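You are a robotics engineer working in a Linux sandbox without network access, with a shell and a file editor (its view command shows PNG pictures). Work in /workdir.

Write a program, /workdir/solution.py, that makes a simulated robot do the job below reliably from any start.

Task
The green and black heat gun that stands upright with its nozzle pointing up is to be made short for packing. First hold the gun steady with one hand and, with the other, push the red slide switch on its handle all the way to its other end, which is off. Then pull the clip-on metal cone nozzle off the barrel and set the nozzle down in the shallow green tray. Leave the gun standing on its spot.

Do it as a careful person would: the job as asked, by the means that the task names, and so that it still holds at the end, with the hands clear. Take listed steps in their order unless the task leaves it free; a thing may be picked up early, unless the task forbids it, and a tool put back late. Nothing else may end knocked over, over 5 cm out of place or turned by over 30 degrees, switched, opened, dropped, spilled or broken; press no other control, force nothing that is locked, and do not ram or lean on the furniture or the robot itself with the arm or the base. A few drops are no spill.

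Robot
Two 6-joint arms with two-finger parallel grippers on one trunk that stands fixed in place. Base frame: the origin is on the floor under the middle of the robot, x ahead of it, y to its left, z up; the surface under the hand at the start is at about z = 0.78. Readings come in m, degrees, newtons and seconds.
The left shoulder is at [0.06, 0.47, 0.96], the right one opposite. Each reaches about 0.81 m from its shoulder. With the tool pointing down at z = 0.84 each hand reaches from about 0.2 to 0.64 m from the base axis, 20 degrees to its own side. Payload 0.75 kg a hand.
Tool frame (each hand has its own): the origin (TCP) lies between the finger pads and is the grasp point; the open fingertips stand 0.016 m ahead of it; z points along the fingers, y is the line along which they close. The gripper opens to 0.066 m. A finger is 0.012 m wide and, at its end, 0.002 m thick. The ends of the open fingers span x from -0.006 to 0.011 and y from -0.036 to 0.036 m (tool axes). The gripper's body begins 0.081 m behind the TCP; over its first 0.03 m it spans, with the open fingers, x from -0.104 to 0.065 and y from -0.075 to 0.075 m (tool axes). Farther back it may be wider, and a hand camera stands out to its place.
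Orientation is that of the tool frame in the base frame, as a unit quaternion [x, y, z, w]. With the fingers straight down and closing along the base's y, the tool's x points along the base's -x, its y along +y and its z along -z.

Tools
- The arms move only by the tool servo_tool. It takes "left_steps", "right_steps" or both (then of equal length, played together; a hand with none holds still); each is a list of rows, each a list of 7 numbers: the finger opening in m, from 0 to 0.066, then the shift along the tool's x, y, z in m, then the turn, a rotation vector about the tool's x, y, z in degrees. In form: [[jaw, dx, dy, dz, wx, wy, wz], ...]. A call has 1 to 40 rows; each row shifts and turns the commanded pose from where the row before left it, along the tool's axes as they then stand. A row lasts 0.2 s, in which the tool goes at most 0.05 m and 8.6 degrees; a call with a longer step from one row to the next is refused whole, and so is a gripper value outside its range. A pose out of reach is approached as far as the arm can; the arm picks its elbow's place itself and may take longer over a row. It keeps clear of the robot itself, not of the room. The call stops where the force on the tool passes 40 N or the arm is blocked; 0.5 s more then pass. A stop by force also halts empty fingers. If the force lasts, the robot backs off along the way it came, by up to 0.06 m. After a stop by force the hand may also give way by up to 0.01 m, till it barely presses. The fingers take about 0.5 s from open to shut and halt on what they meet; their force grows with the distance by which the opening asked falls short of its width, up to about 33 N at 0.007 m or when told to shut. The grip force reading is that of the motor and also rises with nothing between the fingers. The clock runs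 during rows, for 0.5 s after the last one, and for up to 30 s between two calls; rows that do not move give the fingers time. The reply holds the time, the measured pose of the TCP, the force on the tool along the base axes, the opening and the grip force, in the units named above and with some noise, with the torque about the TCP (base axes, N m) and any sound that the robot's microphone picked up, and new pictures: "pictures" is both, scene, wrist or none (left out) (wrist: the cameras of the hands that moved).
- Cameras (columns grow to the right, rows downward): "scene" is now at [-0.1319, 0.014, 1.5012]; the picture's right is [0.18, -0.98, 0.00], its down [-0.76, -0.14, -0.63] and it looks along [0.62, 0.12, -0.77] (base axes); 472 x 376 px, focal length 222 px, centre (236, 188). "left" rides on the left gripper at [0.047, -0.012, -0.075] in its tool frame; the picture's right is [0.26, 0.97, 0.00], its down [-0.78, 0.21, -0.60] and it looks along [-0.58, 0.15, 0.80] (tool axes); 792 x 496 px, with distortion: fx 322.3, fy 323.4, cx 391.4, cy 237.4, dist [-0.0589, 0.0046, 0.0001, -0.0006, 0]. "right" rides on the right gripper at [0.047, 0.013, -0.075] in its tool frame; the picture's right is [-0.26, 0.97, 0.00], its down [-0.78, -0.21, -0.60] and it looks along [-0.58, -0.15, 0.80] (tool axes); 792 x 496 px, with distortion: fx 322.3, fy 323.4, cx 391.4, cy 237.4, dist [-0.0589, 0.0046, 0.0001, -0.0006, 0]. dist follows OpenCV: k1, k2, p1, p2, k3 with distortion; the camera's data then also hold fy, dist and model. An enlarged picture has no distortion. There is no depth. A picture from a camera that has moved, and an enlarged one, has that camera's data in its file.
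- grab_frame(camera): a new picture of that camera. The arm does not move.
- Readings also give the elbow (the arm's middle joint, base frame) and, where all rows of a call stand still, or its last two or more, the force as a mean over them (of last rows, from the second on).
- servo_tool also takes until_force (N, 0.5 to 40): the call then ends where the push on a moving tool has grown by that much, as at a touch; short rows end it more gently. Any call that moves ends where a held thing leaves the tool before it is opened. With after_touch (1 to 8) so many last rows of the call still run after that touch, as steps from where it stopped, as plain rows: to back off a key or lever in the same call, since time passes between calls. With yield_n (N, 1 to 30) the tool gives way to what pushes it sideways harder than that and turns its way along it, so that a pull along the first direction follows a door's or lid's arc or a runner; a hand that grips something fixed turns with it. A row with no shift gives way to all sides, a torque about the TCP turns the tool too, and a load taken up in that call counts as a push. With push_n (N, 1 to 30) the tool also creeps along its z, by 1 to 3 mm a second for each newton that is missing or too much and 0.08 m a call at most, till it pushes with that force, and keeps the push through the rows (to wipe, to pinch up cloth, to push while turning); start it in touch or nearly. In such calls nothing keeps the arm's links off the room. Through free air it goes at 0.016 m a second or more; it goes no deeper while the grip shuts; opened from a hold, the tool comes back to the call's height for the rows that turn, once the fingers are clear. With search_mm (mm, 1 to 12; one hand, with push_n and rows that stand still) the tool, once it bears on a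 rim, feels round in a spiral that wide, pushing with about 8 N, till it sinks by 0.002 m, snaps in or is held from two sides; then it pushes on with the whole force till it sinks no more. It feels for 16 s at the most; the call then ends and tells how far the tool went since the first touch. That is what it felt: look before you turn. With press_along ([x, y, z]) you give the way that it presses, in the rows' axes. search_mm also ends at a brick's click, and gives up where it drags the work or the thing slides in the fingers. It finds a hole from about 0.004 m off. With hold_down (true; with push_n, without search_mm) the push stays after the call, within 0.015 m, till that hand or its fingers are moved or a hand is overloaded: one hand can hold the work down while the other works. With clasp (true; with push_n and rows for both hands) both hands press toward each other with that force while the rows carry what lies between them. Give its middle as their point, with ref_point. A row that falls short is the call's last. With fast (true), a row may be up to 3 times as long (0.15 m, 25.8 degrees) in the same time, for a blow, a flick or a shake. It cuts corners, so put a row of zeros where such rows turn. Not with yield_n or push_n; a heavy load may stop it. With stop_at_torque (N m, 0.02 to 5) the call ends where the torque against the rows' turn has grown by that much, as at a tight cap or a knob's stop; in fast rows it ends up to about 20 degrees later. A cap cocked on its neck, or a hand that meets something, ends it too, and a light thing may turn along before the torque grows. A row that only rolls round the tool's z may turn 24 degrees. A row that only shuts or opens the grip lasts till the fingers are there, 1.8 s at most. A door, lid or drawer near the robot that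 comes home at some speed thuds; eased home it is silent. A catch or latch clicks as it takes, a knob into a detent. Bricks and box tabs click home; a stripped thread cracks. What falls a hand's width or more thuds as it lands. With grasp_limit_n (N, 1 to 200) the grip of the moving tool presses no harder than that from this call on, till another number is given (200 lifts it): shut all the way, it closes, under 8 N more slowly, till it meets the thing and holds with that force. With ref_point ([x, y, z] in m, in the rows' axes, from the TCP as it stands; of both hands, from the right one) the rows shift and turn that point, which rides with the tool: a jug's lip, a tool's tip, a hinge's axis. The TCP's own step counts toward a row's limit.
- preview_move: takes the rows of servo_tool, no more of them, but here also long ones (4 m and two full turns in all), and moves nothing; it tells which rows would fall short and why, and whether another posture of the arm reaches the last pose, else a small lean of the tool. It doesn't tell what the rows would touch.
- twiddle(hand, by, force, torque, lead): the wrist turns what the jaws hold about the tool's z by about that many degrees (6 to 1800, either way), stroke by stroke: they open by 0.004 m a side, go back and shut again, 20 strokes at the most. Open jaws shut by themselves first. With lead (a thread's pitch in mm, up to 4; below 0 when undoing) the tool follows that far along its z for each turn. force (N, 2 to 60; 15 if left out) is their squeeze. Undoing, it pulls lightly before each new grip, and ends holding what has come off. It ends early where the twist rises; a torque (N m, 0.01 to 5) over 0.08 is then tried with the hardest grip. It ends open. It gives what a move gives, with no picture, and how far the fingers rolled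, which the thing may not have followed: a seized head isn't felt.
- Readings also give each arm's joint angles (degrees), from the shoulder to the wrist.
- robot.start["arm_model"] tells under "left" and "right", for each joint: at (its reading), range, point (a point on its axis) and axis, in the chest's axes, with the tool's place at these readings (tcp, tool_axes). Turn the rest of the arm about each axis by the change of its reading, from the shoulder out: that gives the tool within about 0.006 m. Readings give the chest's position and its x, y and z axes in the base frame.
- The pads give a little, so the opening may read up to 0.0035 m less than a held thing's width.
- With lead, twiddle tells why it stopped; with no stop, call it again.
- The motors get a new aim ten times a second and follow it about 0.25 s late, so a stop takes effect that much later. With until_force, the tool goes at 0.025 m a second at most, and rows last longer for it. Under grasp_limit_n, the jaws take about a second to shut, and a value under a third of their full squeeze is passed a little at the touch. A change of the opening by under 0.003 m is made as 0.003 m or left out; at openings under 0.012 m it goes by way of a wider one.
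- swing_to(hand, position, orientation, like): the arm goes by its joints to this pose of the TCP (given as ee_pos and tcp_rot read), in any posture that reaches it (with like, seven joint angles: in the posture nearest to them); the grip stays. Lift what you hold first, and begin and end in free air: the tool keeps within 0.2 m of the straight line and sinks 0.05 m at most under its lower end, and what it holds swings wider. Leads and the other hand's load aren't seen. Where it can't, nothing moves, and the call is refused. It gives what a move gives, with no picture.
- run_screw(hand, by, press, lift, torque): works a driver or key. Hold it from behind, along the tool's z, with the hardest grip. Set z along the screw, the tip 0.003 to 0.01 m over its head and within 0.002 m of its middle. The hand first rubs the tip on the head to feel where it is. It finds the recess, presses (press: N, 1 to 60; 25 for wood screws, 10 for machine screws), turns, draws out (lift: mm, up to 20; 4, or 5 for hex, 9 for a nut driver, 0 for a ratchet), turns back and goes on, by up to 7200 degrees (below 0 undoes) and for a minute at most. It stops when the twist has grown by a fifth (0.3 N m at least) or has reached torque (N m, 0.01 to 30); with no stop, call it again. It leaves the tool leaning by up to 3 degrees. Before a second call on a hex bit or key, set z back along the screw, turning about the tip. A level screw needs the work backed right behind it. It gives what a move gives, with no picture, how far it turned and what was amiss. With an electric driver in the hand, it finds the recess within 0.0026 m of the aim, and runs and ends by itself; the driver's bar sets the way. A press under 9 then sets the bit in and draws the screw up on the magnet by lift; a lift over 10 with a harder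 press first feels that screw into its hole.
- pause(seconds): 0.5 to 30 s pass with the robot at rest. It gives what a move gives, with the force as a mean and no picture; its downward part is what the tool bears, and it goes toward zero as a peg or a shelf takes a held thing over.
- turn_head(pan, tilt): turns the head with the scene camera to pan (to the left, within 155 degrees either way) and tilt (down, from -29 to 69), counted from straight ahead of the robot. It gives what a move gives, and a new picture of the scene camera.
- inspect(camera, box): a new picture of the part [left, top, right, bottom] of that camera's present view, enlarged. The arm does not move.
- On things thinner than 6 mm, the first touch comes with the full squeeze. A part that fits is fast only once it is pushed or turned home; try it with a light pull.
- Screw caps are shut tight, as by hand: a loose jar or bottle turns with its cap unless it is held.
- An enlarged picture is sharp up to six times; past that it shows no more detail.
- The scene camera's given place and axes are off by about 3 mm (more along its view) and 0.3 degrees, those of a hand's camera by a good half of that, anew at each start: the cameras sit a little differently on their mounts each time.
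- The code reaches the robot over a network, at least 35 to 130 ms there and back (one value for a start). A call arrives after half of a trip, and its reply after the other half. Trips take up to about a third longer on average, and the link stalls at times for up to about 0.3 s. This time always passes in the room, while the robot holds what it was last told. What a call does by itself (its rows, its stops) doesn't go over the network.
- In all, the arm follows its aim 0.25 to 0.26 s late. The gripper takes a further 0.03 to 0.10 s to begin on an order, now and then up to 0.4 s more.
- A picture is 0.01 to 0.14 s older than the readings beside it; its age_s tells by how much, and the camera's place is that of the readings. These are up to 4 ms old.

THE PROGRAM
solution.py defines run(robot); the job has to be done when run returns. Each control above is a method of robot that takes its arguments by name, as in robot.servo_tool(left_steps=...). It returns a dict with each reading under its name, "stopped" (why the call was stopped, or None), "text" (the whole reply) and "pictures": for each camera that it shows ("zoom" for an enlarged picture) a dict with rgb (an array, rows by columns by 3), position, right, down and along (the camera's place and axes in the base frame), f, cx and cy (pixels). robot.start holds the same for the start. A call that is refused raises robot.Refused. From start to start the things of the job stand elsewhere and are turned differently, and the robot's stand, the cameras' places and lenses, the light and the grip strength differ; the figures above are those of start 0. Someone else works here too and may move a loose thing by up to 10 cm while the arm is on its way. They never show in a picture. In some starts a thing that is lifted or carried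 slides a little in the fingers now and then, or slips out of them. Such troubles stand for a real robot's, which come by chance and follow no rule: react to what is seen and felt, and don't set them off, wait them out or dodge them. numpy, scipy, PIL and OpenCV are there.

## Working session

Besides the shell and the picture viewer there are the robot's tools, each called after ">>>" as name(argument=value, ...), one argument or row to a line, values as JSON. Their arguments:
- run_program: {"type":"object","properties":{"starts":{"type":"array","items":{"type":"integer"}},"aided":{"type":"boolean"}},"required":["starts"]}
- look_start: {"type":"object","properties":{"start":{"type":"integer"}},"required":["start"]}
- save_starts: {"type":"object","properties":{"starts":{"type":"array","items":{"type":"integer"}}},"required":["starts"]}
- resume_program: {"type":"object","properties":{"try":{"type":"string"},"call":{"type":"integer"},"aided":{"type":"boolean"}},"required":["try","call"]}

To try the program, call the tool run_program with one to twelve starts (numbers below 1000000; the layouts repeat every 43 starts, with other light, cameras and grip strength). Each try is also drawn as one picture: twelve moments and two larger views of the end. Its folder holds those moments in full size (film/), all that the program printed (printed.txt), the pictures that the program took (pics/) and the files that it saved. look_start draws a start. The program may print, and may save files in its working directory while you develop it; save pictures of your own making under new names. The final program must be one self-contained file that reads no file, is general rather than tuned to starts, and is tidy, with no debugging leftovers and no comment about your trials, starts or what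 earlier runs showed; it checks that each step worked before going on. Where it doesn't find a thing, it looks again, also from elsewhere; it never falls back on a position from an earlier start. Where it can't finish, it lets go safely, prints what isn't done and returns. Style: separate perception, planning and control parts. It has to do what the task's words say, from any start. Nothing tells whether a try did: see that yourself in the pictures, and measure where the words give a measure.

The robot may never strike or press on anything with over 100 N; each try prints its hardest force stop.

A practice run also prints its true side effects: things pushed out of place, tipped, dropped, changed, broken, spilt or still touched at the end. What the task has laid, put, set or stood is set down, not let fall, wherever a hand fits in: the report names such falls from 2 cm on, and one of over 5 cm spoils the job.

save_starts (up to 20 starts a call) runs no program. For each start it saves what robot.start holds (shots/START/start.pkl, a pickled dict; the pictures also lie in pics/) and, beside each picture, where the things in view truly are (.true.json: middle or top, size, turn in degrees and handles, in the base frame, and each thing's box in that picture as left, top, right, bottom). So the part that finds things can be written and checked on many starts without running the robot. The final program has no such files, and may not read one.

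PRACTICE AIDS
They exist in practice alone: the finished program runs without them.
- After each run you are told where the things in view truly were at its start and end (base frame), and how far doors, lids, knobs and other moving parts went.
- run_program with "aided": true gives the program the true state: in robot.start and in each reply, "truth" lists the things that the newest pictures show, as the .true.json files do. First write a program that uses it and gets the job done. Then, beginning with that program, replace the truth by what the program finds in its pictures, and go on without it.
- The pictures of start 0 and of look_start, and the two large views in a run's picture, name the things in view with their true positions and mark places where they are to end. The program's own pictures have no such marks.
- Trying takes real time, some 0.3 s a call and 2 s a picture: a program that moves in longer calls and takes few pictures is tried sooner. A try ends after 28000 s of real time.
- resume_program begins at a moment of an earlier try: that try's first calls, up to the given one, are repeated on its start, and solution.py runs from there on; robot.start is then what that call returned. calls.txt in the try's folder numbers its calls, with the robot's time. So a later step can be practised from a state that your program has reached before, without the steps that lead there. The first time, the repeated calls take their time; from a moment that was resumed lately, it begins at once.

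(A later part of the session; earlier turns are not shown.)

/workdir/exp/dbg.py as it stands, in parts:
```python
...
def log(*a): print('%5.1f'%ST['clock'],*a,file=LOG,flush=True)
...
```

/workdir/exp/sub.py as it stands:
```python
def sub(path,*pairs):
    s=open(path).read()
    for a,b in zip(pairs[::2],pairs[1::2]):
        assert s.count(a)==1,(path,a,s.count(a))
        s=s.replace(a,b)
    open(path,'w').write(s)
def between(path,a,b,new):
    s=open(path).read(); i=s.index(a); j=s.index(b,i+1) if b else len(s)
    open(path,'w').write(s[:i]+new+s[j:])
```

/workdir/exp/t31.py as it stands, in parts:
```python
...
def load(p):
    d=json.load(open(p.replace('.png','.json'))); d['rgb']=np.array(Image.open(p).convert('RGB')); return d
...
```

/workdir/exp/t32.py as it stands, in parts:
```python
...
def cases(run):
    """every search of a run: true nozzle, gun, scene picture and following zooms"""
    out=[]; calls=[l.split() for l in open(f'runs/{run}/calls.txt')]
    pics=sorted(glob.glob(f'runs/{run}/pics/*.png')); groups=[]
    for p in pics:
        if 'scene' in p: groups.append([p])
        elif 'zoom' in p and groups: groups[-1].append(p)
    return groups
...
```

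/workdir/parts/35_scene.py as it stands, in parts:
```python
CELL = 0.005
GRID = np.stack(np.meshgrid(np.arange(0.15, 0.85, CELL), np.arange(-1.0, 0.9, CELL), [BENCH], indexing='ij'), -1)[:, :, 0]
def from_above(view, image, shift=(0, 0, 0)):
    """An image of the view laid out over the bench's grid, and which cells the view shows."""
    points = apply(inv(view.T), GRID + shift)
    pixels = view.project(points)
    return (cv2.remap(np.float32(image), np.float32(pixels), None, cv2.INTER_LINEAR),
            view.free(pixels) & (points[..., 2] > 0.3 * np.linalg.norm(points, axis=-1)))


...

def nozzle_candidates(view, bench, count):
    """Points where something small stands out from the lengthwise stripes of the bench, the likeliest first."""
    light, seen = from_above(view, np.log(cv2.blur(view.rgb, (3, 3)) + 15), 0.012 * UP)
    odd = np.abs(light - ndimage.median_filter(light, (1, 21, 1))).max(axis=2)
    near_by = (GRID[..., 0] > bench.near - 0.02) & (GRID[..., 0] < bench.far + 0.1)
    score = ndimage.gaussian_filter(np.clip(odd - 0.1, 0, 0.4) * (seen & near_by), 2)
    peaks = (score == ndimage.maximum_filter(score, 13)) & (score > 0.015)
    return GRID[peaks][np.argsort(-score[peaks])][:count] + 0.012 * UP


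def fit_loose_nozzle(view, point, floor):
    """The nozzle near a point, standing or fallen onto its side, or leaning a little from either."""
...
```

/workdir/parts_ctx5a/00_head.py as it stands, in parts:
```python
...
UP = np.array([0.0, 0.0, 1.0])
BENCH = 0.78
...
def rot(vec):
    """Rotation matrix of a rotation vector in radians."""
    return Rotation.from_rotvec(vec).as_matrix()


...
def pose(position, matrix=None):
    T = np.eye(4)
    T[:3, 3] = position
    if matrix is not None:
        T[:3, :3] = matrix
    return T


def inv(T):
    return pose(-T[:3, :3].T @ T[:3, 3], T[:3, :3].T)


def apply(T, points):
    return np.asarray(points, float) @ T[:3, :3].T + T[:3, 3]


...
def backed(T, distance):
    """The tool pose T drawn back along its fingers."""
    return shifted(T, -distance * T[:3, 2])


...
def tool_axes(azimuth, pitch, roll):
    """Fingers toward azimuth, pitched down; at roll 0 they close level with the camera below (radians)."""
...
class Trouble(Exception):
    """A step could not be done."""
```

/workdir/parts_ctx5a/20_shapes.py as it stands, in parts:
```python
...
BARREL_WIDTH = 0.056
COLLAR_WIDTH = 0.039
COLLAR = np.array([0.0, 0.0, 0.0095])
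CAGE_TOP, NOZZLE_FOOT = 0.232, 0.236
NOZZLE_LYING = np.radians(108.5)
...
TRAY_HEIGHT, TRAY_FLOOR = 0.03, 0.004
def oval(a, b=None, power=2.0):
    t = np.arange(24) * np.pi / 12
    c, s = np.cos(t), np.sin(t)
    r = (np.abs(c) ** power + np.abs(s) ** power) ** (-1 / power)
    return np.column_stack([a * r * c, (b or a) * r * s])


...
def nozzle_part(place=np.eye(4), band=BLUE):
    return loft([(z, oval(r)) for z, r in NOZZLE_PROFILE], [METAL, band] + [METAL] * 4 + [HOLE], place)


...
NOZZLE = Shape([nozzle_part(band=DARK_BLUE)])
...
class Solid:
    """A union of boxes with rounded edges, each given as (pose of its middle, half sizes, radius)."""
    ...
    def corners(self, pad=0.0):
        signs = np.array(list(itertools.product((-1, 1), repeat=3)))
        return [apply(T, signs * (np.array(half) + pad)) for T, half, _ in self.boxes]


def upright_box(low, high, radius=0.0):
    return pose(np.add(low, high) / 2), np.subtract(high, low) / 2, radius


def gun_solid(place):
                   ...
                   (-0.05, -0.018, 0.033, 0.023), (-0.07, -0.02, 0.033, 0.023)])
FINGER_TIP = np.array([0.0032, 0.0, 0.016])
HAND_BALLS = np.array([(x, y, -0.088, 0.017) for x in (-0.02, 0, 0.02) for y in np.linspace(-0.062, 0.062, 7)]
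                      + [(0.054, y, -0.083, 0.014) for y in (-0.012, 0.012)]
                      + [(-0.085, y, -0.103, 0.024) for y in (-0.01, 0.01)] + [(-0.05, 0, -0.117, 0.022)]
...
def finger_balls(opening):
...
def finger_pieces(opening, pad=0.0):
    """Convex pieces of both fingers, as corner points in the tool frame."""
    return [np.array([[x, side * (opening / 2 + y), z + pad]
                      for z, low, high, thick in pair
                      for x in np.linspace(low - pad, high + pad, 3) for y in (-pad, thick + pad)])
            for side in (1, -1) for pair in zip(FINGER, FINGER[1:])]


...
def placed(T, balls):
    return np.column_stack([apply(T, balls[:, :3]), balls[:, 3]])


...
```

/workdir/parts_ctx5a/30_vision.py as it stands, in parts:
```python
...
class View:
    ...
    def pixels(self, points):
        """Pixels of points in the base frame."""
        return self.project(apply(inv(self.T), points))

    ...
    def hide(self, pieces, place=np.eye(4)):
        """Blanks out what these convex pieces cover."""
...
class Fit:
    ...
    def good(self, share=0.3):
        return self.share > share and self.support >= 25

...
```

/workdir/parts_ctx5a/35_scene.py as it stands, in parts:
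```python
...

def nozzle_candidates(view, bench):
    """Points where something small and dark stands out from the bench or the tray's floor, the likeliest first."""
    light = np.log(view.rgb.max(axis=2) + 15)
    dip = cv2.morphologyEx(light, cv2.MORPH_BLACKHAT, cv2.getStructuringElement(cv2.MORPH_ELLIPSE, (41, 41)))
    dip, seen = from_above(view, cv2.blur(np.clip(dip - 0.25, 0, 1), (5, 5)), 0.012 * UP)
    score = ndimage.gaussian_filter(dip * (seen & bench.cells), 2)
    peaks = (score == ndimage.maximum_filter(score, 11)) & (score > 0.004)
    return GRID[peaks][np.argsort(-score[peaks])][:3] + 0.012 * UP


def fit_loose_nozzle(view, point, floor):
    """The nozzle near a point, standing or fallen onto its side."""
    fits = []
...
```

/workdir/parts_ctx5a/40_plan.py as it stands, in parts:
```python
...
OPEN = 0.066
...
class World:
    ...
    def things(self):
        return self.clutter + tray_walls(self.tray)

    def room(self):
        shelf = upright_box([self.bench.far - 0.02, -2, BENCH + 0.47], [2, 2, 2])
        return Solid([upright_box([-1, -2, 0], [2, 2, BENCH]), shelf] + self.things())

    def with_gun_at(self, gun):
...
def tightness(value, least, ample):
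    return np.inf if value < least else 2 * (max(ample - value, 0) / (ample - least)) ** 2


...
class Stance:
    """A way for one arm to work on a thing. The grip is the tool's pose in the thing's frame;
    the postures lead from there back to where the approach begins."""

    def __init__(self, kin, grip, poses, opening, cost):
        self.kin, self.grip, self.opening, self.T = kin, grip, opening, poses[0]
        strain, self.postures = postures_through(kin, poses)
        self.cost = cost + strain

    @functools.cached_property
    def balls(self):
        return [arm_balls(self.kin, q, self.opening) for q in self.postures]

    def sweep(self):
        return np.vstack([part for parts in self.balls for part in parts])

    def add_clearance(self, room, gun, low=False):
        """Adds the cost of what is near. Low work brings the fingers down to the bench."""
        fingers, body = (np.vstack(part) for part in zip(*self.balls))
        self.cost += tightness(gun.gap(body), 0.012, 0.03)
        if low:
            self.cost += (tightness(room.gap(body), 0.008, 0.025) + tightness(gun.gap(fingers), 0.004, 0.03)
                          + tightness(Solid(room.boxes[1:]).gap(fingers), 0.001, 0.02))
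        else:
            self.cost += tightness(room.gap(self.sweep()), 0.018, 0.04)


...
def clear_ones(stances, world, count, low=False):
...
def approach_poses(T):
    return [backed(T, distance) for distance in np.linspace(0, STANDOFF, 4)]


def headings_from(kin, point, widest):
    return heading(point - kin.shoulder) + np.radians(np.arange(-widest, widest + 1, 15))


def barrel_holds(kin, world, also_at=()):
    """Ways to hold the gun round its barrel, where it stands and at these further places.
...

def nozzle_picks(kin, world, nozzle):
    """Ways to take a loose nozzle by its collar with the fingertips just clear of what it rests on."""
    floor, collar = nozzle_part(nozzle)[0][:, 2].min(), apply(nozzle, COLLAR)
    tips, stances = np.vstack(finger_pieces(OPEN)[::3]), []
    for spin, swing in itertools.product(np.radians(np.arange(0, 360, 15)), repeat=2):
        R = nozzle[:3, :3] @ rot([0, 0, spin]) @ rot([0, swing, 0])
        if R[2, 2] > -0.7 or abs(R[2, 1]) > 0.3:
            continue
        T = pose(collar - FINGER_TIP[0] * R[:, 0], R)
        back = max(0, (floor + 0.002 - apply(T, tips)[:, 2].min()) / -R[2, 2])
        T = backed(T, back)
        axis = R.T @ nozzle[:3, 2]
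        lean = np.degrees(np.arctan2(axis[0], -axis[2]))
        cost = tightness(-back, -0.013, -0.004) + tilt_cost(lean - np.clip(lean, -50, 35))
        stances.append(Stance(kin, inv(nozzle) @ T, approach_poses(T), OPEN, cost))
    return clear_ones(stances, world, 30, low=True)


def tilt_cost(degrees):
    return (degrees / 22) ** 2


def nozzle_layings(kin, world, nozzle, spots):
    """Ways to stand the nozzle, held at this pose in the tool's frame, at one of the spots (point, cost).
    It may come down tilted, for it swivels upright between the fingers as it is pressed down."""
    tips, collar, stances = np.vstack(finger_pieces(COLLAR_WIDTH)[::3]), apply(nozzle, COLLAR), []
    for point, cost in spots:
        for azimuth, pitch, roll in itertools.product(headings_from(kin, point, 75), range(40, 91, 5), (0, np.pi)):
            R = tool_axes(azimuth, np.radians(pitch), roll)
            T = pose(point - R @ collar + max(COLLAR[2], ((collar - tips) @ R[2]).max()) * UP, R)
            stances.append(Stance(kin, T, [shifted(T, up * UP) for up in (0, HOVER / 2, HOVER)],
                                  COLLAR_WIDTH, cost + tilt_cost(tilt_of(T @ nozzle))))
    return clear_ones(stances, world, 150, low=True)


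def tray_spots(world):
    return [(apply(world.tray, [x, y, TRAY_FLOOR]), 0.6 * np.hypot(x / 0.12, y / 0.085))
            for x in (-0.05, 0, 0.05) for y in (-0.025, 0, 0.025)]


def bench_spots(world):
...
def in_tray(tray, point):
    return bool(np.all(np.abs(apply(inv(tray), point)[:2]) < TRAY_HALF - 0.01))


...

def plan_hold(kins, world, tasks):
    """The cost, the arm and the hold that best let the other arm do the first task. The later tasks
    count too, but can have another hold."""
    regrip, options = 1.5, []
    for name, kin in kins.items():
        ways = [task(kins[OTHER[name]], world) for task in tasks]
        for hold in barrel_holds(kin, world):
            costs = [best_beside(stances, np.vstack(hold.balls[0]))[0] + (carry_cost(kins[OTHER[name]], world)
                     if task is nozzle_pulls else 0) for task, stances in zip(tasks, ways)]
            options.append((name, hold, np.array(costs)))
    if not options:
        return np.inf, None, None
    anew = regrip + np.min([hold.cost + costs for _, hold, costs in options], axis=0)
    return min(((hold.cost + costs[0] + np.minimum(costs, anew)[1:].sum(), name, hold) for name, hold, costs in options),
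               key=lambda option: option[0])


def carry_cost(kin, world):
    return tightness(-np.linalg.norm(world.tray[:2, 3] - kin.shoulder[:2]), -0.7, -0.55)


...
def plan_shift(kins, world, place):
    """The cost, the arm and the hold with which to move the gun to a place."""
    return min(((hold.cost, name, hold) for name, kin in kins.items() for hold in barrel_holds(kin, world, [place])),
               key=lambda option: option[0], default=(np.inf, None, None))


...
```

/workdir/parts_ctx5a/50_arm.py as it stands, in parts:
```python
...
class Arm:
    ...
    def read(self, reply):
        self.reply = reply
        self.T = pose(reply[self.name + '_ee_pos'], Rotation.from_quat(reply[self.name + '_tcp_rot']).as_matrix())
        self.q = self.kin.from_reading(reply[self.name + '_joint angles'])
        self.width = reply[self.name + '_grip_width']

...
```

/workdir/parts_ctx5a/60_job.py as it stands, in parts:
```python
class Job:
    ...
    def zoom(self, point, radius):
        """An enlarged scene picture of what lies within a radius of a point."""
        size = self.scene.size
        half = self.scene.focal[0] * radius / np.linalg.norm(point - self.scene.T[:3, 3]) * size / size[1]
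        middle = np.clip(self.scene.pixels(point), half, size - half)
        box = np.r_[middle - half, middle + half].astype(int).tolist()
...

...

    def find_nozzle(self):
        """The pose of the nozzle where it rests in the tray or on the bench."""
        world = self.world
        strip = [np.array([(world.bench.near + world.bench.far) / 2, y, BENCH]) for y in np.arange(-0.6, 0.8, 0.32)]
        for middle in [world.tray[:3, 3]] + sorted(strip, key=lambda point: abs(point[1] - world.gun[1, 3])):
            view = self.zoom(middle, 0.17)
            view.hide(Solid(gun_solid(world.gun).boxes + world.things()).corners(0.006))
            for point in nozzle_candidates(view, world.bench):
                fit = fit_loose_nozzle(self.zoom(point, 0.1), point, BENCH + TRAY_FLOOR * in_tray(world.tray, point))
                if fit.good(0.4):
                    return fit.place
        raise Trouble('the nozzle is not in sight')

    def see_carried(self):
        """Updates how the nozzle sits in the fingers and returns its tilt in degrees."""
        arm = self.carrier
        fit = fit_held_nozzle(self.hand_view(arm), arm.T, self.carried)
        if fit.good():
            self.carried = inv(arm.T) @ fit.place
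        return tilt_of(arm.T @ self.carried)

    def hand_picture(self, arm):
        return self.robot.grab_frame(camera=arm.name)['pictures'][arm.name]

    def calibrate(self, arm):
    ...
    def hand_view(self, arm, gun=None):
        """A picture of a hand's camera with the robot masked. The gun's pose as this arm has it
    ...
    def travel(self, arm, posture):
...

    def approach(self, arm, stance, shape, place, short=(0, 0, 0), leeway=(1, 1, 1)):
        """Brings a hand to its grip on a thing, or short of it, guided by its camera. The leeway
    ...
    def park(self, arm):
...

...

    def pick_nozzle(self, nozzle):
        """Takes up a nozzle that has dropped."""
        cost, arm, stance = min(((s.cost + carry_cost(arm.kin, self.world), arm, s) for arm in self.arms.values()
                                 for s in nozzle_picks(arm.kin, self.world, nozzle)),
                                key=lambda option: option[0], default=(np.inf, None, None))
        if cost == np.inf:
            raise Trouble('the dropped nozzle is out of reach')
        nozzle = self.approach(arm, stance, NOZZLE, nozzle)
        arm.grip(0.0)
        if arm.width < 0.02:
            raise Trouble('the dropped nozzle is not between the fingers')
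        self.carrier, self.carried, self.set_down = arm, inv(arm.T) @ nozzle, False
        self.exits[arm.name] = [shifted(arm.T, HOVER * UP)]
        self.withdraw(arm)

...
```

```bash
cd /workdir && cat exp/t33.py exp/t34.py exp/dbg.py exp/drop.py exp/sub.py exp/lib.py res.sh dev.sh build.sh rep.py; ls runs | tail -15
```

```text
exec(open('exp/t19.py').read().split("if __name__")[0])
def groups(run):
    out=[]
    for p in sorted(glob.glob(f'runs/{run}/pics/*.png')):
        if 'scene' in p: out.append([p])
        elif 'zoom' in p and out: out[-1].append(p)
    return out
def geo(p):
    d=json.load(open(p.replace('.png','.json'))); d['rgb']=np.zeros((8,8,3)); v=View(d); v.size=np.array(Image.open(p).size); return v
CASES=[]
for run,true in [('032_start2',(.493,.106)),('033_start11',(.533,.265)),('033_start11',(.364,.301)),('033_start11',(.21,-.218)),('034_start13',(.556,.159)),('035_start10',(.321,.275)),('032_start4',(.34,.168)),('032_start9',(.431,.238)),('032_start15',(.537,.253)),('032_start7',(.427,.182)),('032_start3',(.427,.281)),('032_start16',(.452,.256))]:
    t=np.array([*true,BENCH+.012])
    for g in groups(run):
        wide=[];close=[]
        for p in g[2:]:
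            w=geo(p); px=w.pixels(t); scale=w.focal[0]/np.linalg.norm(t-w.T[:3,3])
            if w.contains(px,30) and scale<w.size[1]/0.27: wide.append(p)
            elif np.linalg.norm(px-w.size/2)<70 and scale>w.size[1]/0.27: close.append(p)
        if wide and close:
            v=View(load(g[0])); b=Bench(v); cand=gun_candidates(v,b)
            gun=fit_gun(View(load(g[1])),gun_shape(0.016,False),pose(cand[0]),180).place; v.hide(gun_solid(gun).corners(0.006)); tray=find_tray(v)
            view=View(load(wide[0])); view.hide(Solid(gun_solid(gun).boxes+tray_walls(tray)+find_clutter(v,b)).corners(0.006))
            CASES.append((run,t,view,b,View(load(close[0])),tray)); break
    else: print('none',run,true)
pickle.dump(CASES,open('/tmp/cases.pkl','wb'))
exec(open('exp/lib.py').read())
CASES=pickle.load(open('/tmp/cases.pkl','rb'))
def cands(view,bench,ring,lo,hi,k):
    light, seen = from_above(view, np.log(cv2.blur(view.rgb, (3, 3)) + 15), 0.012 * UP)
    odd = np.min([np.abs(light - np.roll(light, shift, (0, 1))).max(axis=2) for shift in ring], axis=0)
    near_by = (GRID[..., 0] > bench.near - 0.02) & (GRID[..., 0] < bench.far + 0.1)
    score = ndimage.gaussian_filter(np.clip(odd - lo, 0, hi) * (seen & near_by), k)
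    peaks = (score == ndimage.maximum_filter(score, 13)) & (score > 0.002)
    o=np.argsort(-score[peaks]); return GRID[peaks][o] + 0.012 * UP, score[peaks][o]
for name,ring in (('4',[(0,9),(0,-9),(9,0),(-9,0)]),('8',[(0,9),(0,-9),(9,0),(-9,0),(6,6),(6,-6),(-6,6),(-6,-6)]),('6',[(0,9),(0,-9),(6,6),(6,-6),(-6,6),(-6,-6)])):
  for lo,hi,k in ((0.1,0.4,2),(0.15,0.3,2.5)):
    out=[]
    for run,t,view,b,close,tray in CASES:
        pts,s=cands(view,b,ring,lo,hi,k); d=np.linalg.norm(pts-t,axis=1); i=int(np.argmin(d)); out.append('%d:%.0f:%.0f/%.0f'%(i,1000*d[i],1000*s[i],1000*np.delete(s,i).max(initial=0)))
    print(name,lo,' '.join(out))


# ---- development logging only ----
import pickle, traceback, time as _time
from PIL import Image
np.set_printoptions(precision=4, suppress=True, linewidth=200)
MOV=open('moves.txt','w'); LOG=open('log.txt','w'); ST={'n':0,'truth':{}, 'clock':0,'views':[]}
def log(*a): print('%5.1f'%ST['clock'],*a,file=LOG,flush=True)
def tstr():
    tr=ST['truth']; g=tr.get('standing heat gun',{}); n=tr.get('clip-on cone nozzle',{})
    return f"g{g.get('centre')} y{g.get('yaw')} t{g.get('tilt')} sw{tr.get('standing heat gun switch',{}).get('now')} n{n.get('centre')} t{n.get('tilt')}" if tr else ''
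class Spy:
    def __init__(s,r): s.r=r; s.start=r.start; s.Refused=r.Refused; s.n=0
    def __getattr__(s,k):
        f=getattr(s.r,k)
        def g(**kw):
            try: r=f(**kw)
            except s.Refused as e: k!='swing_to' and log('REFUSED',k,e); raise
            s.n+=1; r.setdefault("text",""); ST['clock']=r.get('clock',ST['clock']); ST['call']=s.n
            for th in r.get('truth',[]): ST['truth'][th['name']+('T' if 'top' in th else '')]=th
            for h in ('left','right'):
                if h+'_steps' in kw and k=='servo_tool': print(s.n,'%.1f'%ST['clock'],h[0],len(kw[h+'_steps']),np.round(r[h+'_ee_pos'],4),np.round(r[h+'_joint angles'],1)[[0,1,3,4,5,6]],'F',np.round(r[h+'_contact_force']),r[h+'_grip_width'],np.round(1000*np.sum(np.array(kw[h+'_steps'])[:,1:4],axis=0),1),file=MOV,flush=True)
            if r.get('stopped') or r.get('heard'): log('  !',s.n,k,r.get('stopped'),r.get('heard'))
            odd=[l for l in r['text'].split('\n') if 'short' in l or 'out of reach' in l]
            if odd: log('  ?',s.n,k,odd)
            return r
        return g
def overlay(view,shape,place,txt,k=1):
    im=(255*(np.clip(view.rgb,0,255)/255.)**0.7).astype(np.uint8); im[view.cover<9]=im[view.cover<9]*[1,0.75,0.75]
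    if shape is not None:
        for u in view.pixels(apply(place,shape.outline(view,place,3)[0])): cv2.circle(im,(int(round(u[0])),int(round(u[1]))),0 if k==1 else 1,(255,255,0),-1)
    ST['n']+=1; cv2.putText(im,f"{ST['n']} {txt}",(4,22),0,0.7,(0,255,255),2); Image.fromarray(im).save(f"ov{ST['n']:03d}.jpg",quality=88); return ST['n']
def wrap(cls,name,after=None,before=None):
    f=getattr(cls,name)
    def g(self,*a,**k):
        if before: before(self,*a,**k)
        r=f(self,*a,**k)
        if after: after(self,r,*a,**k)
        return r
    setattr(cls,name,g)
def desc(s,frame):
    R=(frame@s.grip)[:3,:3]; az=heading(R[:,2]); p=np.arcsin(-R[2,2]); R0=tool_axes(az,p,0); roll=np.arctan2(R[:,0]@R0[:,1],R[:,0]@R0[:,0])
    return '%.1f(az%.0f p%.0f r%.0f) q%s'%(s.cost,np.degrees(az),np.degrees(p),np.degrees(roll),np.round(np.degrees(s.postures[0])).astype(int))
FITS=[]
_rp,_sp=refine_pose,search_pose
def refine_pose(*a,**k):
    f=_rp(*a,**k); FITS.append(f); return f
_track=Job.track
def track(self,arm,view,shape,prior,first=False):
    FITS.clear()
    try: p=_track(self,arm,view,shape,prior,first); f=[f for f in FITS if f.place is p][0]
    except Trouble as e: err=e; p=None; f=max(FITS,key=lambda f:f.share,default=Fit(prior,0,0))
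    d=f.place@inv(prior); n=overlay(view,shape,f.place,'%s %.2f %d'%(arm.name,f.share,f.support))
    ST['views'].append(dict(n=n,call=ST['call'],T=view.T,hand=arm.T,width=arm.width,prior=prior,place=f.place,first=first,name=arm.name,slid=self.slid,on=self.nozzle_on,noz=shape is NOZZLE))
    log('  ov',n,arm.name[0],'%.2f'%f.share,f.support,len(FITS),np.round(1000*(apply(d,arm.T[:3,3])-arm.T[:3,3]),1),np.round(np.degrees(rotvec(d[:3,:3])),1),'F',np.round(arm.reply[arm.name+'_contact_force']),tstr() if ST.get('pushing') else '')
    if p is None: raise err
    return p
Job.track=track
_fg=fit_gun
def fit_gun(view,shape,place,widest):
    f=_fg(view,shape,place,widest); n=overlay(view,shape,f.place,'scene %.2f %d'%(f.share,f.support))
    log('  scene ov',n,'%.2f'%f.share,f.support,f.place[:2,3],'yaw %.1f'%(np.degrees(heading(f.place[:,0]))+90),tstr()); return f
_fl=fit_loose_nozzle
def fit_loose_nozzle(view,point,floor):
    f=_fl(view,point,floor); n=overlay(view,NOZZLE,f.place,'nozzle %.2f %d'%(f.share,f.support))
    log('  nozzle ov',n,'%.2f'%f.share,f.support,apply(f.place,0.03*UP),f.place[:3,2],tstr()); return f
_sw=switch_position
def switch_position(view,gun):
    s=_sw(view,gun); log('  switch seen',s and round(s,4),tstr()); return s
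for nm in ('survey','clear_hands','shift_gun','switch_off','pull_nozzle','pick_nozzle','lay_nozzle','find_nozzle','return_gun'):
    wrap(Job,nm,before=lambda s,*a,nm=nm:log(nm,'call',ST.get('call')))
wrap(Job,'approach',before=lambda s,arm,st,sh,pl,*a,**k:log('approach',arm.name,desc(st,pl)),after=lambda s,r,arm,st,*a,**k:log('  arrived call',ST['call'],tstr()))
wrap(Job,'push',before=lambda s,*a:ST.update(pushing=1),after=lambda s,r,*a:(ST.update(pushing=0),log('  pushed %.4f'%r[1])))
wrap(Job,'plan_laying',after=lambda s,r,sp:log('  laying %.1f'%r[0],desc(r[1],np.eye(4)) if r[1] else '',r[1] and apply(inv(s.world.tray),r[1].T[:3,3])))
_fh=fit_held_nozzle
def fit_held_nozzle(view,tool,held):
    f=_fh(view,tool,held); n=overlay(view,NOZZLE,f.place,'held %.2f %d'%(f.share,f.support)); h=inv(tool)@f.place
    log('  held ov',n,'%.2f'%f.share,f.support,'tilt %.0f'%tilt_of(f.place),np.round(1000*apply(h,COLLAR),1),'z %.4f'%tool[2,3],tstr()); return f
wrap(Job,'nozzle_is_on_gun',after=lambda s,r:log('  on gun',r,[('%.2f'%f.share,f.support) for f in FITS[-3:]]))
wrap(Job,'survey',after=lambda s,r:ST.get('asked') or (ST.update(asked=1),s.nozzle_is_on_gun()))
_ff=fit_fingers
def fit_fingers(*a):
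    r=_ff(*a); log('  fingers',np.round(r[0]*1000,1),round(r[1]**.25)); return r
def plain(job):
    d={k:v for k,v in job.__dict__.items() if k not in('robot','arms','kins','scene','world','holder','carrier')}
    w=job.world
    return dict(d=d,holder=job.holder and job.holder.name,carrier=job.carrier and job.carrier.name,world=w and (w.bench.__dict__,w.gun,w.tray,w.clutter),
        arms={n:(a.jaw,a.aim,a.bias) for n,a in job.arms.items()})
def restore(robot,s):
    job=Job(robot); job.__dict__.update(s['d'])
    job.holder=job.arms.get(s['holder']); job.carrier=job.arms.get(s['carrier'])
    for n,a in job.arms.items(): a.jaw,a.aim,a.bias=s['arms'][n]
    b=Bench.__new__(Bench); b.__dict__.update(s['world'][0]); job.world=World(b,*s['world'][1:],job.failures); job.look(); return job
STATES={}
def checkpoint(job,*a):
    STATES[ST.get('call')]=pickle.dumps(plain(job)); pickle.dump(STATES,open('states.pkl','wb'))
for nm in ('switch_off','pull_nozzle','pick_nozzle','lay_nozzle','find_nozzle','return_gun'): wrap(Job,nm,before=checkpoint)
wrap(Arm,'grip',after=lambda s,r,o,*a:log('  grip',s.name,o,s.width,s.reply[s.name+'_grip_force'],tstr()))
wrap(Arm,'press',after=lambda s,r,f,*a:log('  press',s.name,np.round(f),'z %.4f'%s.T[2,3],np.round(s.reply.get(s.name+'_mean force',s.reply[s.name+'_contact_force'])),s.width,tstr()))
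wrap(Arm,'swing',after=lambda s,r,q,h=4:h==4 and log('  swing',s.name,np.round(np.degrees(q)).astype(int),'off',np.round(np.degrees(s.q-q),1)))
wrap(Arm,'lower_to_touch',after=lambda s,r,m:log('  touched',r,s.T[:3,3],s.width,tstr()))
wrap(Arm,'learn_bias',after=lambda s,r:print('   bias',s.name[0],np.round(np.degrees(s.bias),2),file=MOV))
_aa=Arm.aims_along
def aims_along(self,poses,force=(0,0,0)):
    if np.any(force): log('  force %.0f'%np.linalg.norm(force))
    return _aa(self,poses,force)
Arm.aims_along=aims_along
_ti=Trouble.__init__
def tinit(self,*a): _ti(self,*a); log('TROUBLE',*a,tstr()); print('trouble:',*a)
Trouble.__init__=tinit
_run=run
def run(robot):
    t0=_time.process_time()
    try: (globals().get('experiment') or _run)(Spy(robot))
    finally: log('end cpu %.0f'%(_time.process_time()-t0),tstr()); pickle.dump(ST['views'],open('views.pkl','wb'))

def experiment(robot):
    job=restore(robot,STATE); rng=np.random.default_rng(int(1e4*job.world.gun[0,3]))
    arm=job.carrier; q0=arm.q.copy(); q1=job.plan_laying(tray_spots(job.world))[1]
    q1=q0 if q1 is None else q1.postures[-1]
    for i in range(4):
        try:
            if i:
                job.pick_nozzle(job.find_nozzle())
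                if job.carrier is not arm: job.attempt(job.nozzle_to_tray); continue
            job.travel(arm,q0+(q1-q0)*(0,0.15,0.35,0.7)[i])
        except Trouble as e: log('skip'); 
        if job.carrier is None: job.clear_hands(); continue
        arm.grip(OPEN); robot.pause(seconds=2); job.carrier=None; job.look(); log('DROP',i,arm.T[:3,3],'bench',job.world.bench.near,tstr())
        t=job.attempt(job.nozzle_to_tray); log('RESULT',t,tstr())
        if t: break
def sub(path,*pairs):
    s=open(path).read()
    for a,b in zip(pairs[::2],pairs[1::2]):
        assert s.count(a)==1,(path,a,s.count(a))
        s=s.replace(a,b)
    open(path,'w').write(s)
def between(path,a,b,new):
    s=open(path).read(); i=s.index(a); j=s.index(b,i+1) if b else len(s)
    open(path,'w').write(s[:i]+new+s[j:])
import glob,pickle,json,sys,os,time
_src=''.join(open(f).read() for f in sorted(glob.glob('/workdir/parts/*.py')))
exec(compile(_src,'parts','exec'))
exec(open('/workdir/exp/util.py').read())
#!/bin/bash
# res.sh RUN CALL experiment.py : dev build that restores the job's state at a checkpoint (STATE) and runs experiment(robot)
cd /workdir; python3 - "$1" "$2" <<'P' > /tmp/state.py
import sys,pickle,base64,zlib
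s=pickle.load(open(f'runs/{sys.argv[1]}/states.pkl','rb'))[int(sys.argv[2])]
print('import base64,zlib\nSTATE=pickle.loads(zlib.decompress(base64.b64decode(%r)))'%base64.b64encode(zlib.compress(s)).decode())
P
./dev.sh /tmp/state.py $3
#!/bin/bash
cd /workdir; ./build.sh parts/*.py exp/dbg.py "$@"
#!/bin/bash
# usage: build.sh files... -> solution.py
cd /workdir; cat "$@" > solution.py; python3 -m py_compile solution.py
import sys,re,glob,numpy as np
for pat in sys.argv[1:]:
  for d in sorted(glob.glob(f'runs/{pat}*')):
    L=open(d+'/log.txt').read().split('\n'); out=[]; f=0; lastpress=''
    for l in L:
        t=l.split()[0] if l.strip() else ''
        if ' force ' in l and '!' not in l and 'TROUBLE' not in l: f=l.split()[-1]
        if 'shift_gun call' in l: out.append('SHIFT')
        if 'pick_nozzle call' in l: out.append('PICK')
        if 'TROUBLE' in l: out.append(f'[{t} '+l.split('TROUBLE ')[1].split(' g[')[0][:50]+']')
        m=re.search(r'! \d+ \w+ (.*)',l)
        if m:
            if not m[1].startswith('None'): out.append(f'<{t} STOP {m[1][:90]}>')
            elif 'click' in l: out.append(f'c{f}')
            elif 'pop' in l: out.append('pop')
            else: out.append(f'<{t} {m[1][5:]}>')
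        if 'pushed' in l: out.append('p%.0f/F%s'%(1000*float(l.split()[-1]),f)); f=0
        m=re.search(r'press \w+ \[ *0\. +0\. +(\d+)\.\]',l)
        if m and out and out[-1]=='pop': out[-1]='pop'+m[1]
        m=re.search(r'approach (\w)\w+ ([\d.]+)',l)
        if m: out.append(m[1].upper()+m[2])
        m=re.search(r'held ov \d+ (\S+) \d+ tilt (\d+)',l)
        if m: out.append('t'+m[2]+('/'+l.split(' t')[-1] if ' n[' in l else '')+('' if float(m[1])>.4 else '?'))
        if 'touched' in l: out.append('T' if 'True' in l else 'NOTOUCH')
        if 'DROP' in l or 'RESULT' in l: out.append(('\n   DROP ' if 'DROP' in l else '=> '+l.split('RESULT')[1].split(' g[')[0]+' ')+'n['+l.split(' n[')[-1])
        if 'on gun' in l: out.append('ongun:'+max(re.findall(r"'(.*?)'",l),default=''))
        if 'end cpu' in l: out.append('end'+t)
    print(d[5:],' '.join(out))
032_start10
032_start11
032_start13
032_start15
032_start16
032_start2
032_start3
032_start4
032_start7
032_start9
033_start11
034_start13
035_start10
036_start11
037_start11
```

```bash
cd /workdir && ls /tmp/cases.pkl && cat > exp/t35.py <<'E'
exec(open('exp/lib.py').read())
CASES=pickle.load(open('/tmp/cases.pkl','rb'))
ims=[]
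for run,t,view,b,close,tray in CASES:
    im=(255*(np.clip(view.rgb,0,255)/255.)**0.7).astype(np.uint8).copy(); im[view.cover<9]=im[view.cover<9]*[1,0.75,0.75]
    u=view.pixels(t); cv2.circle(im,(int(u[0]),int(u[1])),25,(255,0,255),2); cv2.putText(im,run,(4,22),0,0.7,(0,255,255),2)
    ims.append(cv2.resize(im,(400,320)))
while len(ims)%4: ims.append(ims[0]*0)
Image.fromarray(np.vstack([np.hstack(ims[i:i+4]) for i in range(0,len(ims),4)])).save('m1.png')
E
python3 exp/t35.py
```

```text
/tmp/cases.pkl
```

View /workdir/m1.png

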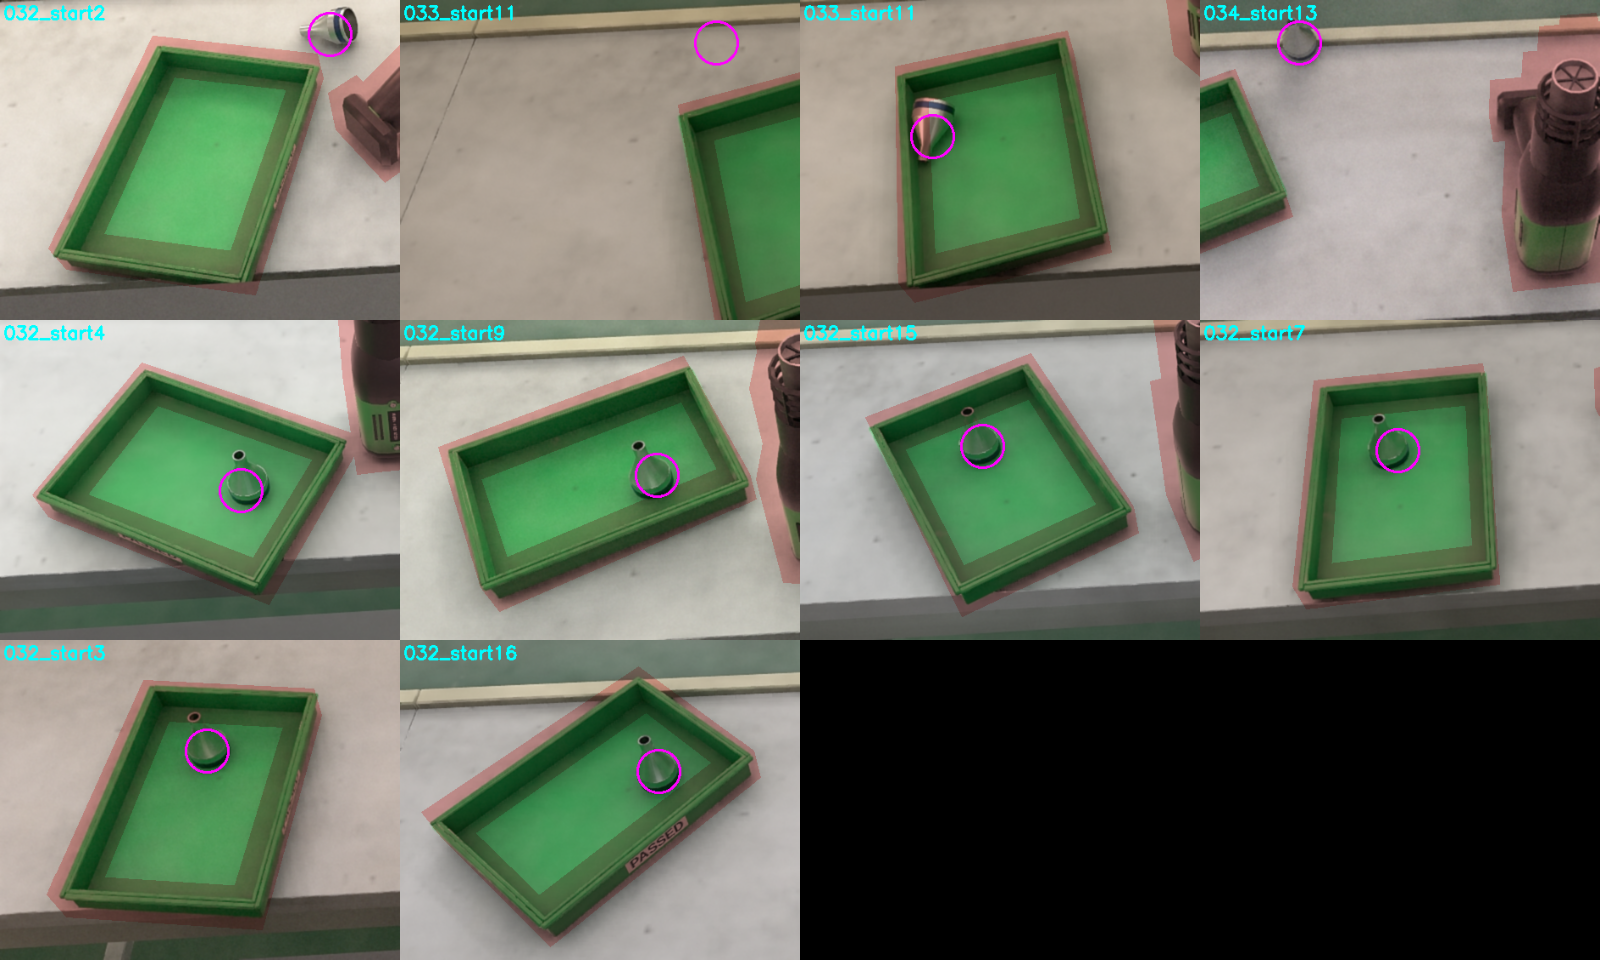

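```bash
cd /workdir && cat > /tmp/e.py <<'E'
exec(open('exp/sub.py').read())
between('parts/35_scene.py','def nozzle_candidates','def fit_loose_nozzle','''def nozzle_candidates(view, bench):
    """Points where something small differs from all that is round it, the likeliest first."""
    light, seen = from_above(view, np.log(cv2.blur(view.rgb, (3, 3)) + 15), 0.012 * UP)
    ring = np.round(oval(0.045 / CELL)[::3]).astype(int)
    odd = np.min([np.abs(light - np.roll(light, shift, (0, 1))).max(axis=2) for shift in ring], axis=0)
    near_by = (GRID[..., 0] > bench.near - 0.02) & (GRID[..., 0] < bench.far + 0.1)
    score = ndimage.gaussian_filter(np.clip(odd - 0.1, 0, 0.4) * (seen & near_by), 2)
    peaks = (score == ndimage.maximum_filter(score, 13)) & (score > 0.02)
    return GRID[peaks][np.argsort(-score[peaks])][:3] + 0.012 * UP


''')
sub('parts/20_shapes.py','''COLLAR_WIDTH = 0.039
COLLAR = np.array([0.0, 0.0, 0.0095])
''','''COLLAR, COLLAR_WIDTH = np.array([0.0, 0.0, 0.0095]), 0.039
SPOUT, SPOUT_WIDTH = np.array([0.0, 0.0, 0.05]), 0.012
''')
sub('parts/40_plan.py','''        return Solid([upright_box([-1, -2, 0], [2, 2, BENCH]), shelf] + self.things())
''','''        stand = upright_box([-1, -2, 0], [0.18, 2, BENCH + 0.045])
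        return Solid([upright_box([-1, -2, 0], [2, 2, BENCH]), shelf, stand] + self.things())
''','''    the postures lead from there back to where the approach begins."""

    def __init__(self, kin, grip, poses, opening, cost):
        self.kin, self.grip, self.opening, self.T = kin, grip, opening, poses[0]
''','''    the postures lead from there back to where the approach begins. The fingers come with an
    opening and may shut to a width."""

    def __init__(self, kin, grip, poses, opening, cost, width=None):
        self.kin, self.grip, self.T = kin, grip, poses[0]
        self.opening, self.width = opening, width or opening
''','''        if low:
            self.cost +=''','''        if low:
            shutting = [finger_balls(round(width, 3)) for width in np.arange(self.width, self.opening, 0.008)]
            fingers = np.vstack([fingers] + [placed(self.T, balls) for balls in shutting])
            self.cost +=''')
between('parts/40_plan.py','def nozzle_picks','def tilt_cost','''def nozzle_picks(kin, world, nozzle):
    """Ways to take a loose nozzle with the fingertips just clear of what it rests on: by its collar
    or, where that is hemmed in, by its spout."""
    floor, stances = nozzle_part(nozzle)[0][:, 2].min(), []
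    for part, width, opening, extra in ((COLLAR, COLLAR_WIDTH, OPEN, 0), (COLLAR, COLLAR_WIDTH, 0.05, 1),
                                        (SPOUT, SPOUT_WIDTH, 0.024, 2.5)):
        tips = np.vstack(finger_pieces(opening)[::3])
        for spin, swing in itertools.product(np.radians(np.arange(0, 360, 15)), repeat=2):
            R = nozzle[:3, :3] @ rot([0, 0, spin]) @ rot([0, swing, 0])
            if R[2, 2] > -0.6 or abs(R[2, 1]) > 0.65:
                continue
            T = pose(apply(nozzle, part) - FINGER_TIP[0] * R[:, 0], R)
            back = max(0, (floor + 0.002 - apply(T, tips)[:, 2].min()) / -R[2, 2])
            axis = R.T @ nozzle[:3, 2]
            lean = np.degrees(np.arctan2(axis[0], -axis[2]))
            for depth in {back, max(back, 0.01)}:
                cost = (extra + 3 * R[2, 1] ** 2 + tightness(-depth, -0.013, -0.004)
                        + tilt_cost(lean - np.clip(lean, -50, 35)))
                grip = backed(T, depth)
                stances.append(Stance(kin, inv(nozzle) @ grip, approach_poses(grip), opening, cost, width))
    return clear_ones(stances, world, 200, low=True)


def search_points(world):
    """Points that cover the bench when looked at: the tray, then those near the gun first."""
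    strip = [np.array([(world.bench.near + world.bench.far) / 2, y, BENCH]) for y in np.arange(-0.6, 0.8, 0.32)]
    return [world.tray[:3, 3]] + sorted(strip, key=lambda point: abs(point[1] - world.gun[1, 3]))


def lookouts(kin, world, point):
    """Ways to aim a hand's camera down at a point."""
    stances = []
    for azimuth, pitch, away in itertools.product(headings_from(kin, point, 45), (45, 60, 75), (0.26, 0.34)):
        R = tool_axes(azimuth, np.radians(pitch), np.pi)
        T = pose(point - R @ (HAND_CAMERA + away * HAND_SIGHT), R)
        stances.append(Stance(kin, T, [T], OPEN, 4 * (1 + R[2] @ HAND_SIGHT)))
    return clear_ones(stances, world, 10, low=True)


''')
sub('parts/20_shapes.py','''FINGER_TIP = np.array([0.0032, 0.0, 0.016])
''','''FINGER_TIP = np.array([0.0032, 0.0, 0.016])
HAND_CAMERA, HAND_SIGHT = np.array([0.047, 0.0, -0.075]), np.array([-0.58, 0.0, 0.8])
''')
sub('parts/40_plan.py','''def plan_hold(''','''def plan_either_arm(kins, ways):
    """The cost, the arm and the best of the stances that ways gives for each arm."""
    return min(((stance.cost, name, stance) for name, kin in kins.items() for stance in ways(kin)),
               key=lambda option: option[0], default=(np.inf, None, None))


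def plan_hold(''','''    return min(((hold.cost, name, hold) for name, kin in kins.items() for hold in barrel_holds(kin, world, [place])),
               key=lambda option: option[0], default=(np.inf, None, None))
''','''    return plan_either_arm(kins, lambda kin: barrel_holds(kin, world, [place]))
''','''                cost = (extra + 3 * R[2, 1] ** 2 + tightness(-depth, -0.013, -0.004)
                        + tilt_cost(lean - np.clip(lean, -50, 35)))
''','''                cost = (extra + 3 * R[2, 1] ** 2 + tightness(-depth, -0.013, -0.004)
                        + tilt_cost(lean - np.clip(lean, -50, 35)) + min(carry_cost(kin, world), 4))
''')
between('parts/60_job.py','    def find_nozzle','    def see_carried','''    def find_nozzle(self):
        """The pose of the nozzle where it rests in the tray or on the bench."""
        world = self.world
        for view, look_closer in self.search_views():
            view.hide(Solid(gun_solid(world.gun).boxes + world.things()).corners(0.006))
            for point in nozzle_candidates(view, world.bench):
                fit = fit_loose_nozzle(look_closer(point), point, BENCH + TRAY_FLOOR * in_tray(world.tray, point))
                if fit.good(0.42):
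                    return fit.place
        raise Trouble('the nozzle is not in sight')

    def search_views(self):
        """Views of the bench from the head and then from the hands, each with a way to look closer."""
        for middle in search_points(self.world):
            yield self.zoom(middle, 0.17), lambda point: self.zoom(point, 0.1)
        for middle in search_points(self.world):
            cost, name, stance = plan_either_arm(self.kins, lambda kin: lookouts(kin, self.world, middle))
            if cost < np.inf:
                arm = self.arms[name]
                self.park(arm.partner)
                self.travel(arm, stance.postures[0])
                yield self.hand_view(arm), lambda point: self.hand_view(arm)

''')
between('parts/60_job.py','    def pick_nozzle','        self.carrier, self.carried, self.set_down = arm','''    def pick_nozzle(self, nozzle):
        """Takes up a nozzle that has dropped."""
        cost, name, stance = plan_either_arm(self.kins, lambda kin: nozzle_picks(kin, self.world, nozzle))
        if cost == np.inf:
            raise Trouble('the dropped nozzle is out of reach')
        arm = self.arms[name]
        self.park(arm.partner)
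        nozzle = self.approach(arm, stance, NOZZLE, nozzle)
        arm.grip(0.0)
        if abs(arm.width - stance.width) > 0.004:
            raise Trouble('the dropped nozzle is not between the fingers')
''')
E
python3 /tmp/e.py && ./dev.sh && cat exp/util.py | head -40; cat exp/t14.py | head -40
```

```text
np.set_printoptions(precision=4, suppress=True, linewidth=200)
from PIL import Image
def truth_of(reply):
    return {th['name']+('T' if 'top' in th else ''):th for th in reply.get('truth',[])}
def gun_truth(reply):
    tr=truth_of(reply); g=tr['standing heat gun']; yaw=np.radians(g['yaw']-90); R=rot([0,0,yaw])
    if 'clip-on cone nozzle' in tr: n=tr['clip-on cone nozzle']['centre']
    else: n=np.array(g['centre'])-0.065*R[:,0]
    return pose([n[0],n[1],0.78],R)
def tstr(reply):
    tr=truth_of(reply); g=tr.get('standing heat gun',{}); n=tr.get('clip-on cone nozzle',{})
    return f"gun {g.get('centre')} y{g.get('yaw')} t{g.get('tilt')} sw {tr.get('standing heat gun switch',{}).get('now')} noz {n.get('centre')} t{n.get('tilt')}"
def overlay(view,shape,place,name=None):
    im=(255*(view.rgb/255.)**0.7).astype(np.uint8); im[view.cover<9]=im[view.cover<9]*[1,0.8,0.8]
    for u in view.pixels(apply(place,shape.outline(view,place,3)[0])): im[int(round(u[1])),int(round(u[0]))]=(255,255,0)
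    if name: Image.fromarray(im).save(name)
    return im
def montage(ims,cols,fn):
    h=max(i.shape[0] for i in ims);w=max(i.shape[1] for i in ims)
    W=np.zeros((h*((len(ims)+cols-1)//cols),w*cols,3),np.uint8)
    for k,i in enumerate(ims): W[h*(k//cols):h*(k//cols)+i.shape[0],w*(k%cols):w*(k%cols)+i.shape[1]]=i
    Image.fromarray(W).save(fn)
def rep(a,tag,T=None):
    e='' if T is None else f'err {np.round(1000*(a.T[:3,3]-T[:3,3]),1)}'
    print(f'{tag:9s}{a.name[0]} t={a.reply["clock"]}',a.T[:3,3],e,'F',a.force,'w',a.width,a.reply[a.name+'_grip_force'],a.reply['stopped'] or '',tstr(a.reply))
exec(open('exp/lib.py').read())
def world_of(i):
    s=pickle.load(open(f'shots/{i}/start.pkl','rb')); tr=json.load(open(f'shots/{i}/pics/000_scene.true.json'))['things']
    v=View(s['pictures']['scene']); G=gun_truth({'truth':tr}); b=Bench(v); T=truth_of({'truth':tr})['passed trayT']
    kins={n:Kinematics(s['arm_model'][n],np.array(s['chest position'])) for n in('left','right')}
    v.hide(gun_solid(G).corners(0.006))
    return kins,World(b,G,standing(*T['top'][:2],np.radians(T['yaw'])),find_clutter(v,b),[])
def desc(s,frame):
    if s is None: return 'None'
    R=(frame@s.grip)[:3,:3]; az=heading(R[:,2]); p=np.arcsin(-R[2,2]); R0=tool_axes(az,p,0); roll=np.arctan2(R[:,0]@R0[:,1],R[:,0]@R0[:,0])
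    return '%.1f(az%.0f p%.0f r%.0f q5 %.0f)'%(s.cost,np.degrees(az),np.degrees(p),np.degrees(roll),np.degrees(s.postures[0][4]))
if __name__=='__main__':
  t0=time.time(); print(len(push_grips()),time.time()-t0)
  for i in map(int,sys.argv[1:]):
    kins,w=world_of(i); t0=time.time()
    cost,name,hold=plan_hold(kins,w,[switch_pushes,nozzle_pulls]); t1=time.time()
    print(i,'hdir %.0f'%np.degrees(heading(w.gun[:,0])),'cost %.1f'%cost,name,end=' ')
    if cost<np.inf:
        c,p=best_beside(switch_pushes(kins[OTHER[name]],w),np.vstack(hold.balls[0])); print(desc(hold,w.gun),'push %.1f'%c,desc(p,w.gun),end=' ')
        c2,n2,h2=plan_hold(kins,w,[nozzle_pulls]); c,p=best_beside(nozzle_pulls(kins[OTHER[n2]],w),np.vstack(h2.balls[0])); print('|',n2,'pull %.1f'%c,desc(p,w.gun),end=' ')
        c,l=best_beside(nozzle_layings(kins[OTHER[n2]],w,inv(p.grip)@pose([0,0,NOZZLE_FOOT]),tray_spots(w)),np.vstack(h2.balls[0])); print('lay',desc(l,np.eye(4)),np.round(apply(inv(w.tray),l.T[:3,3])[:2],2) if l else '',end=' ')
    print('%.1fs'%(t1-t0),flush=True)
```

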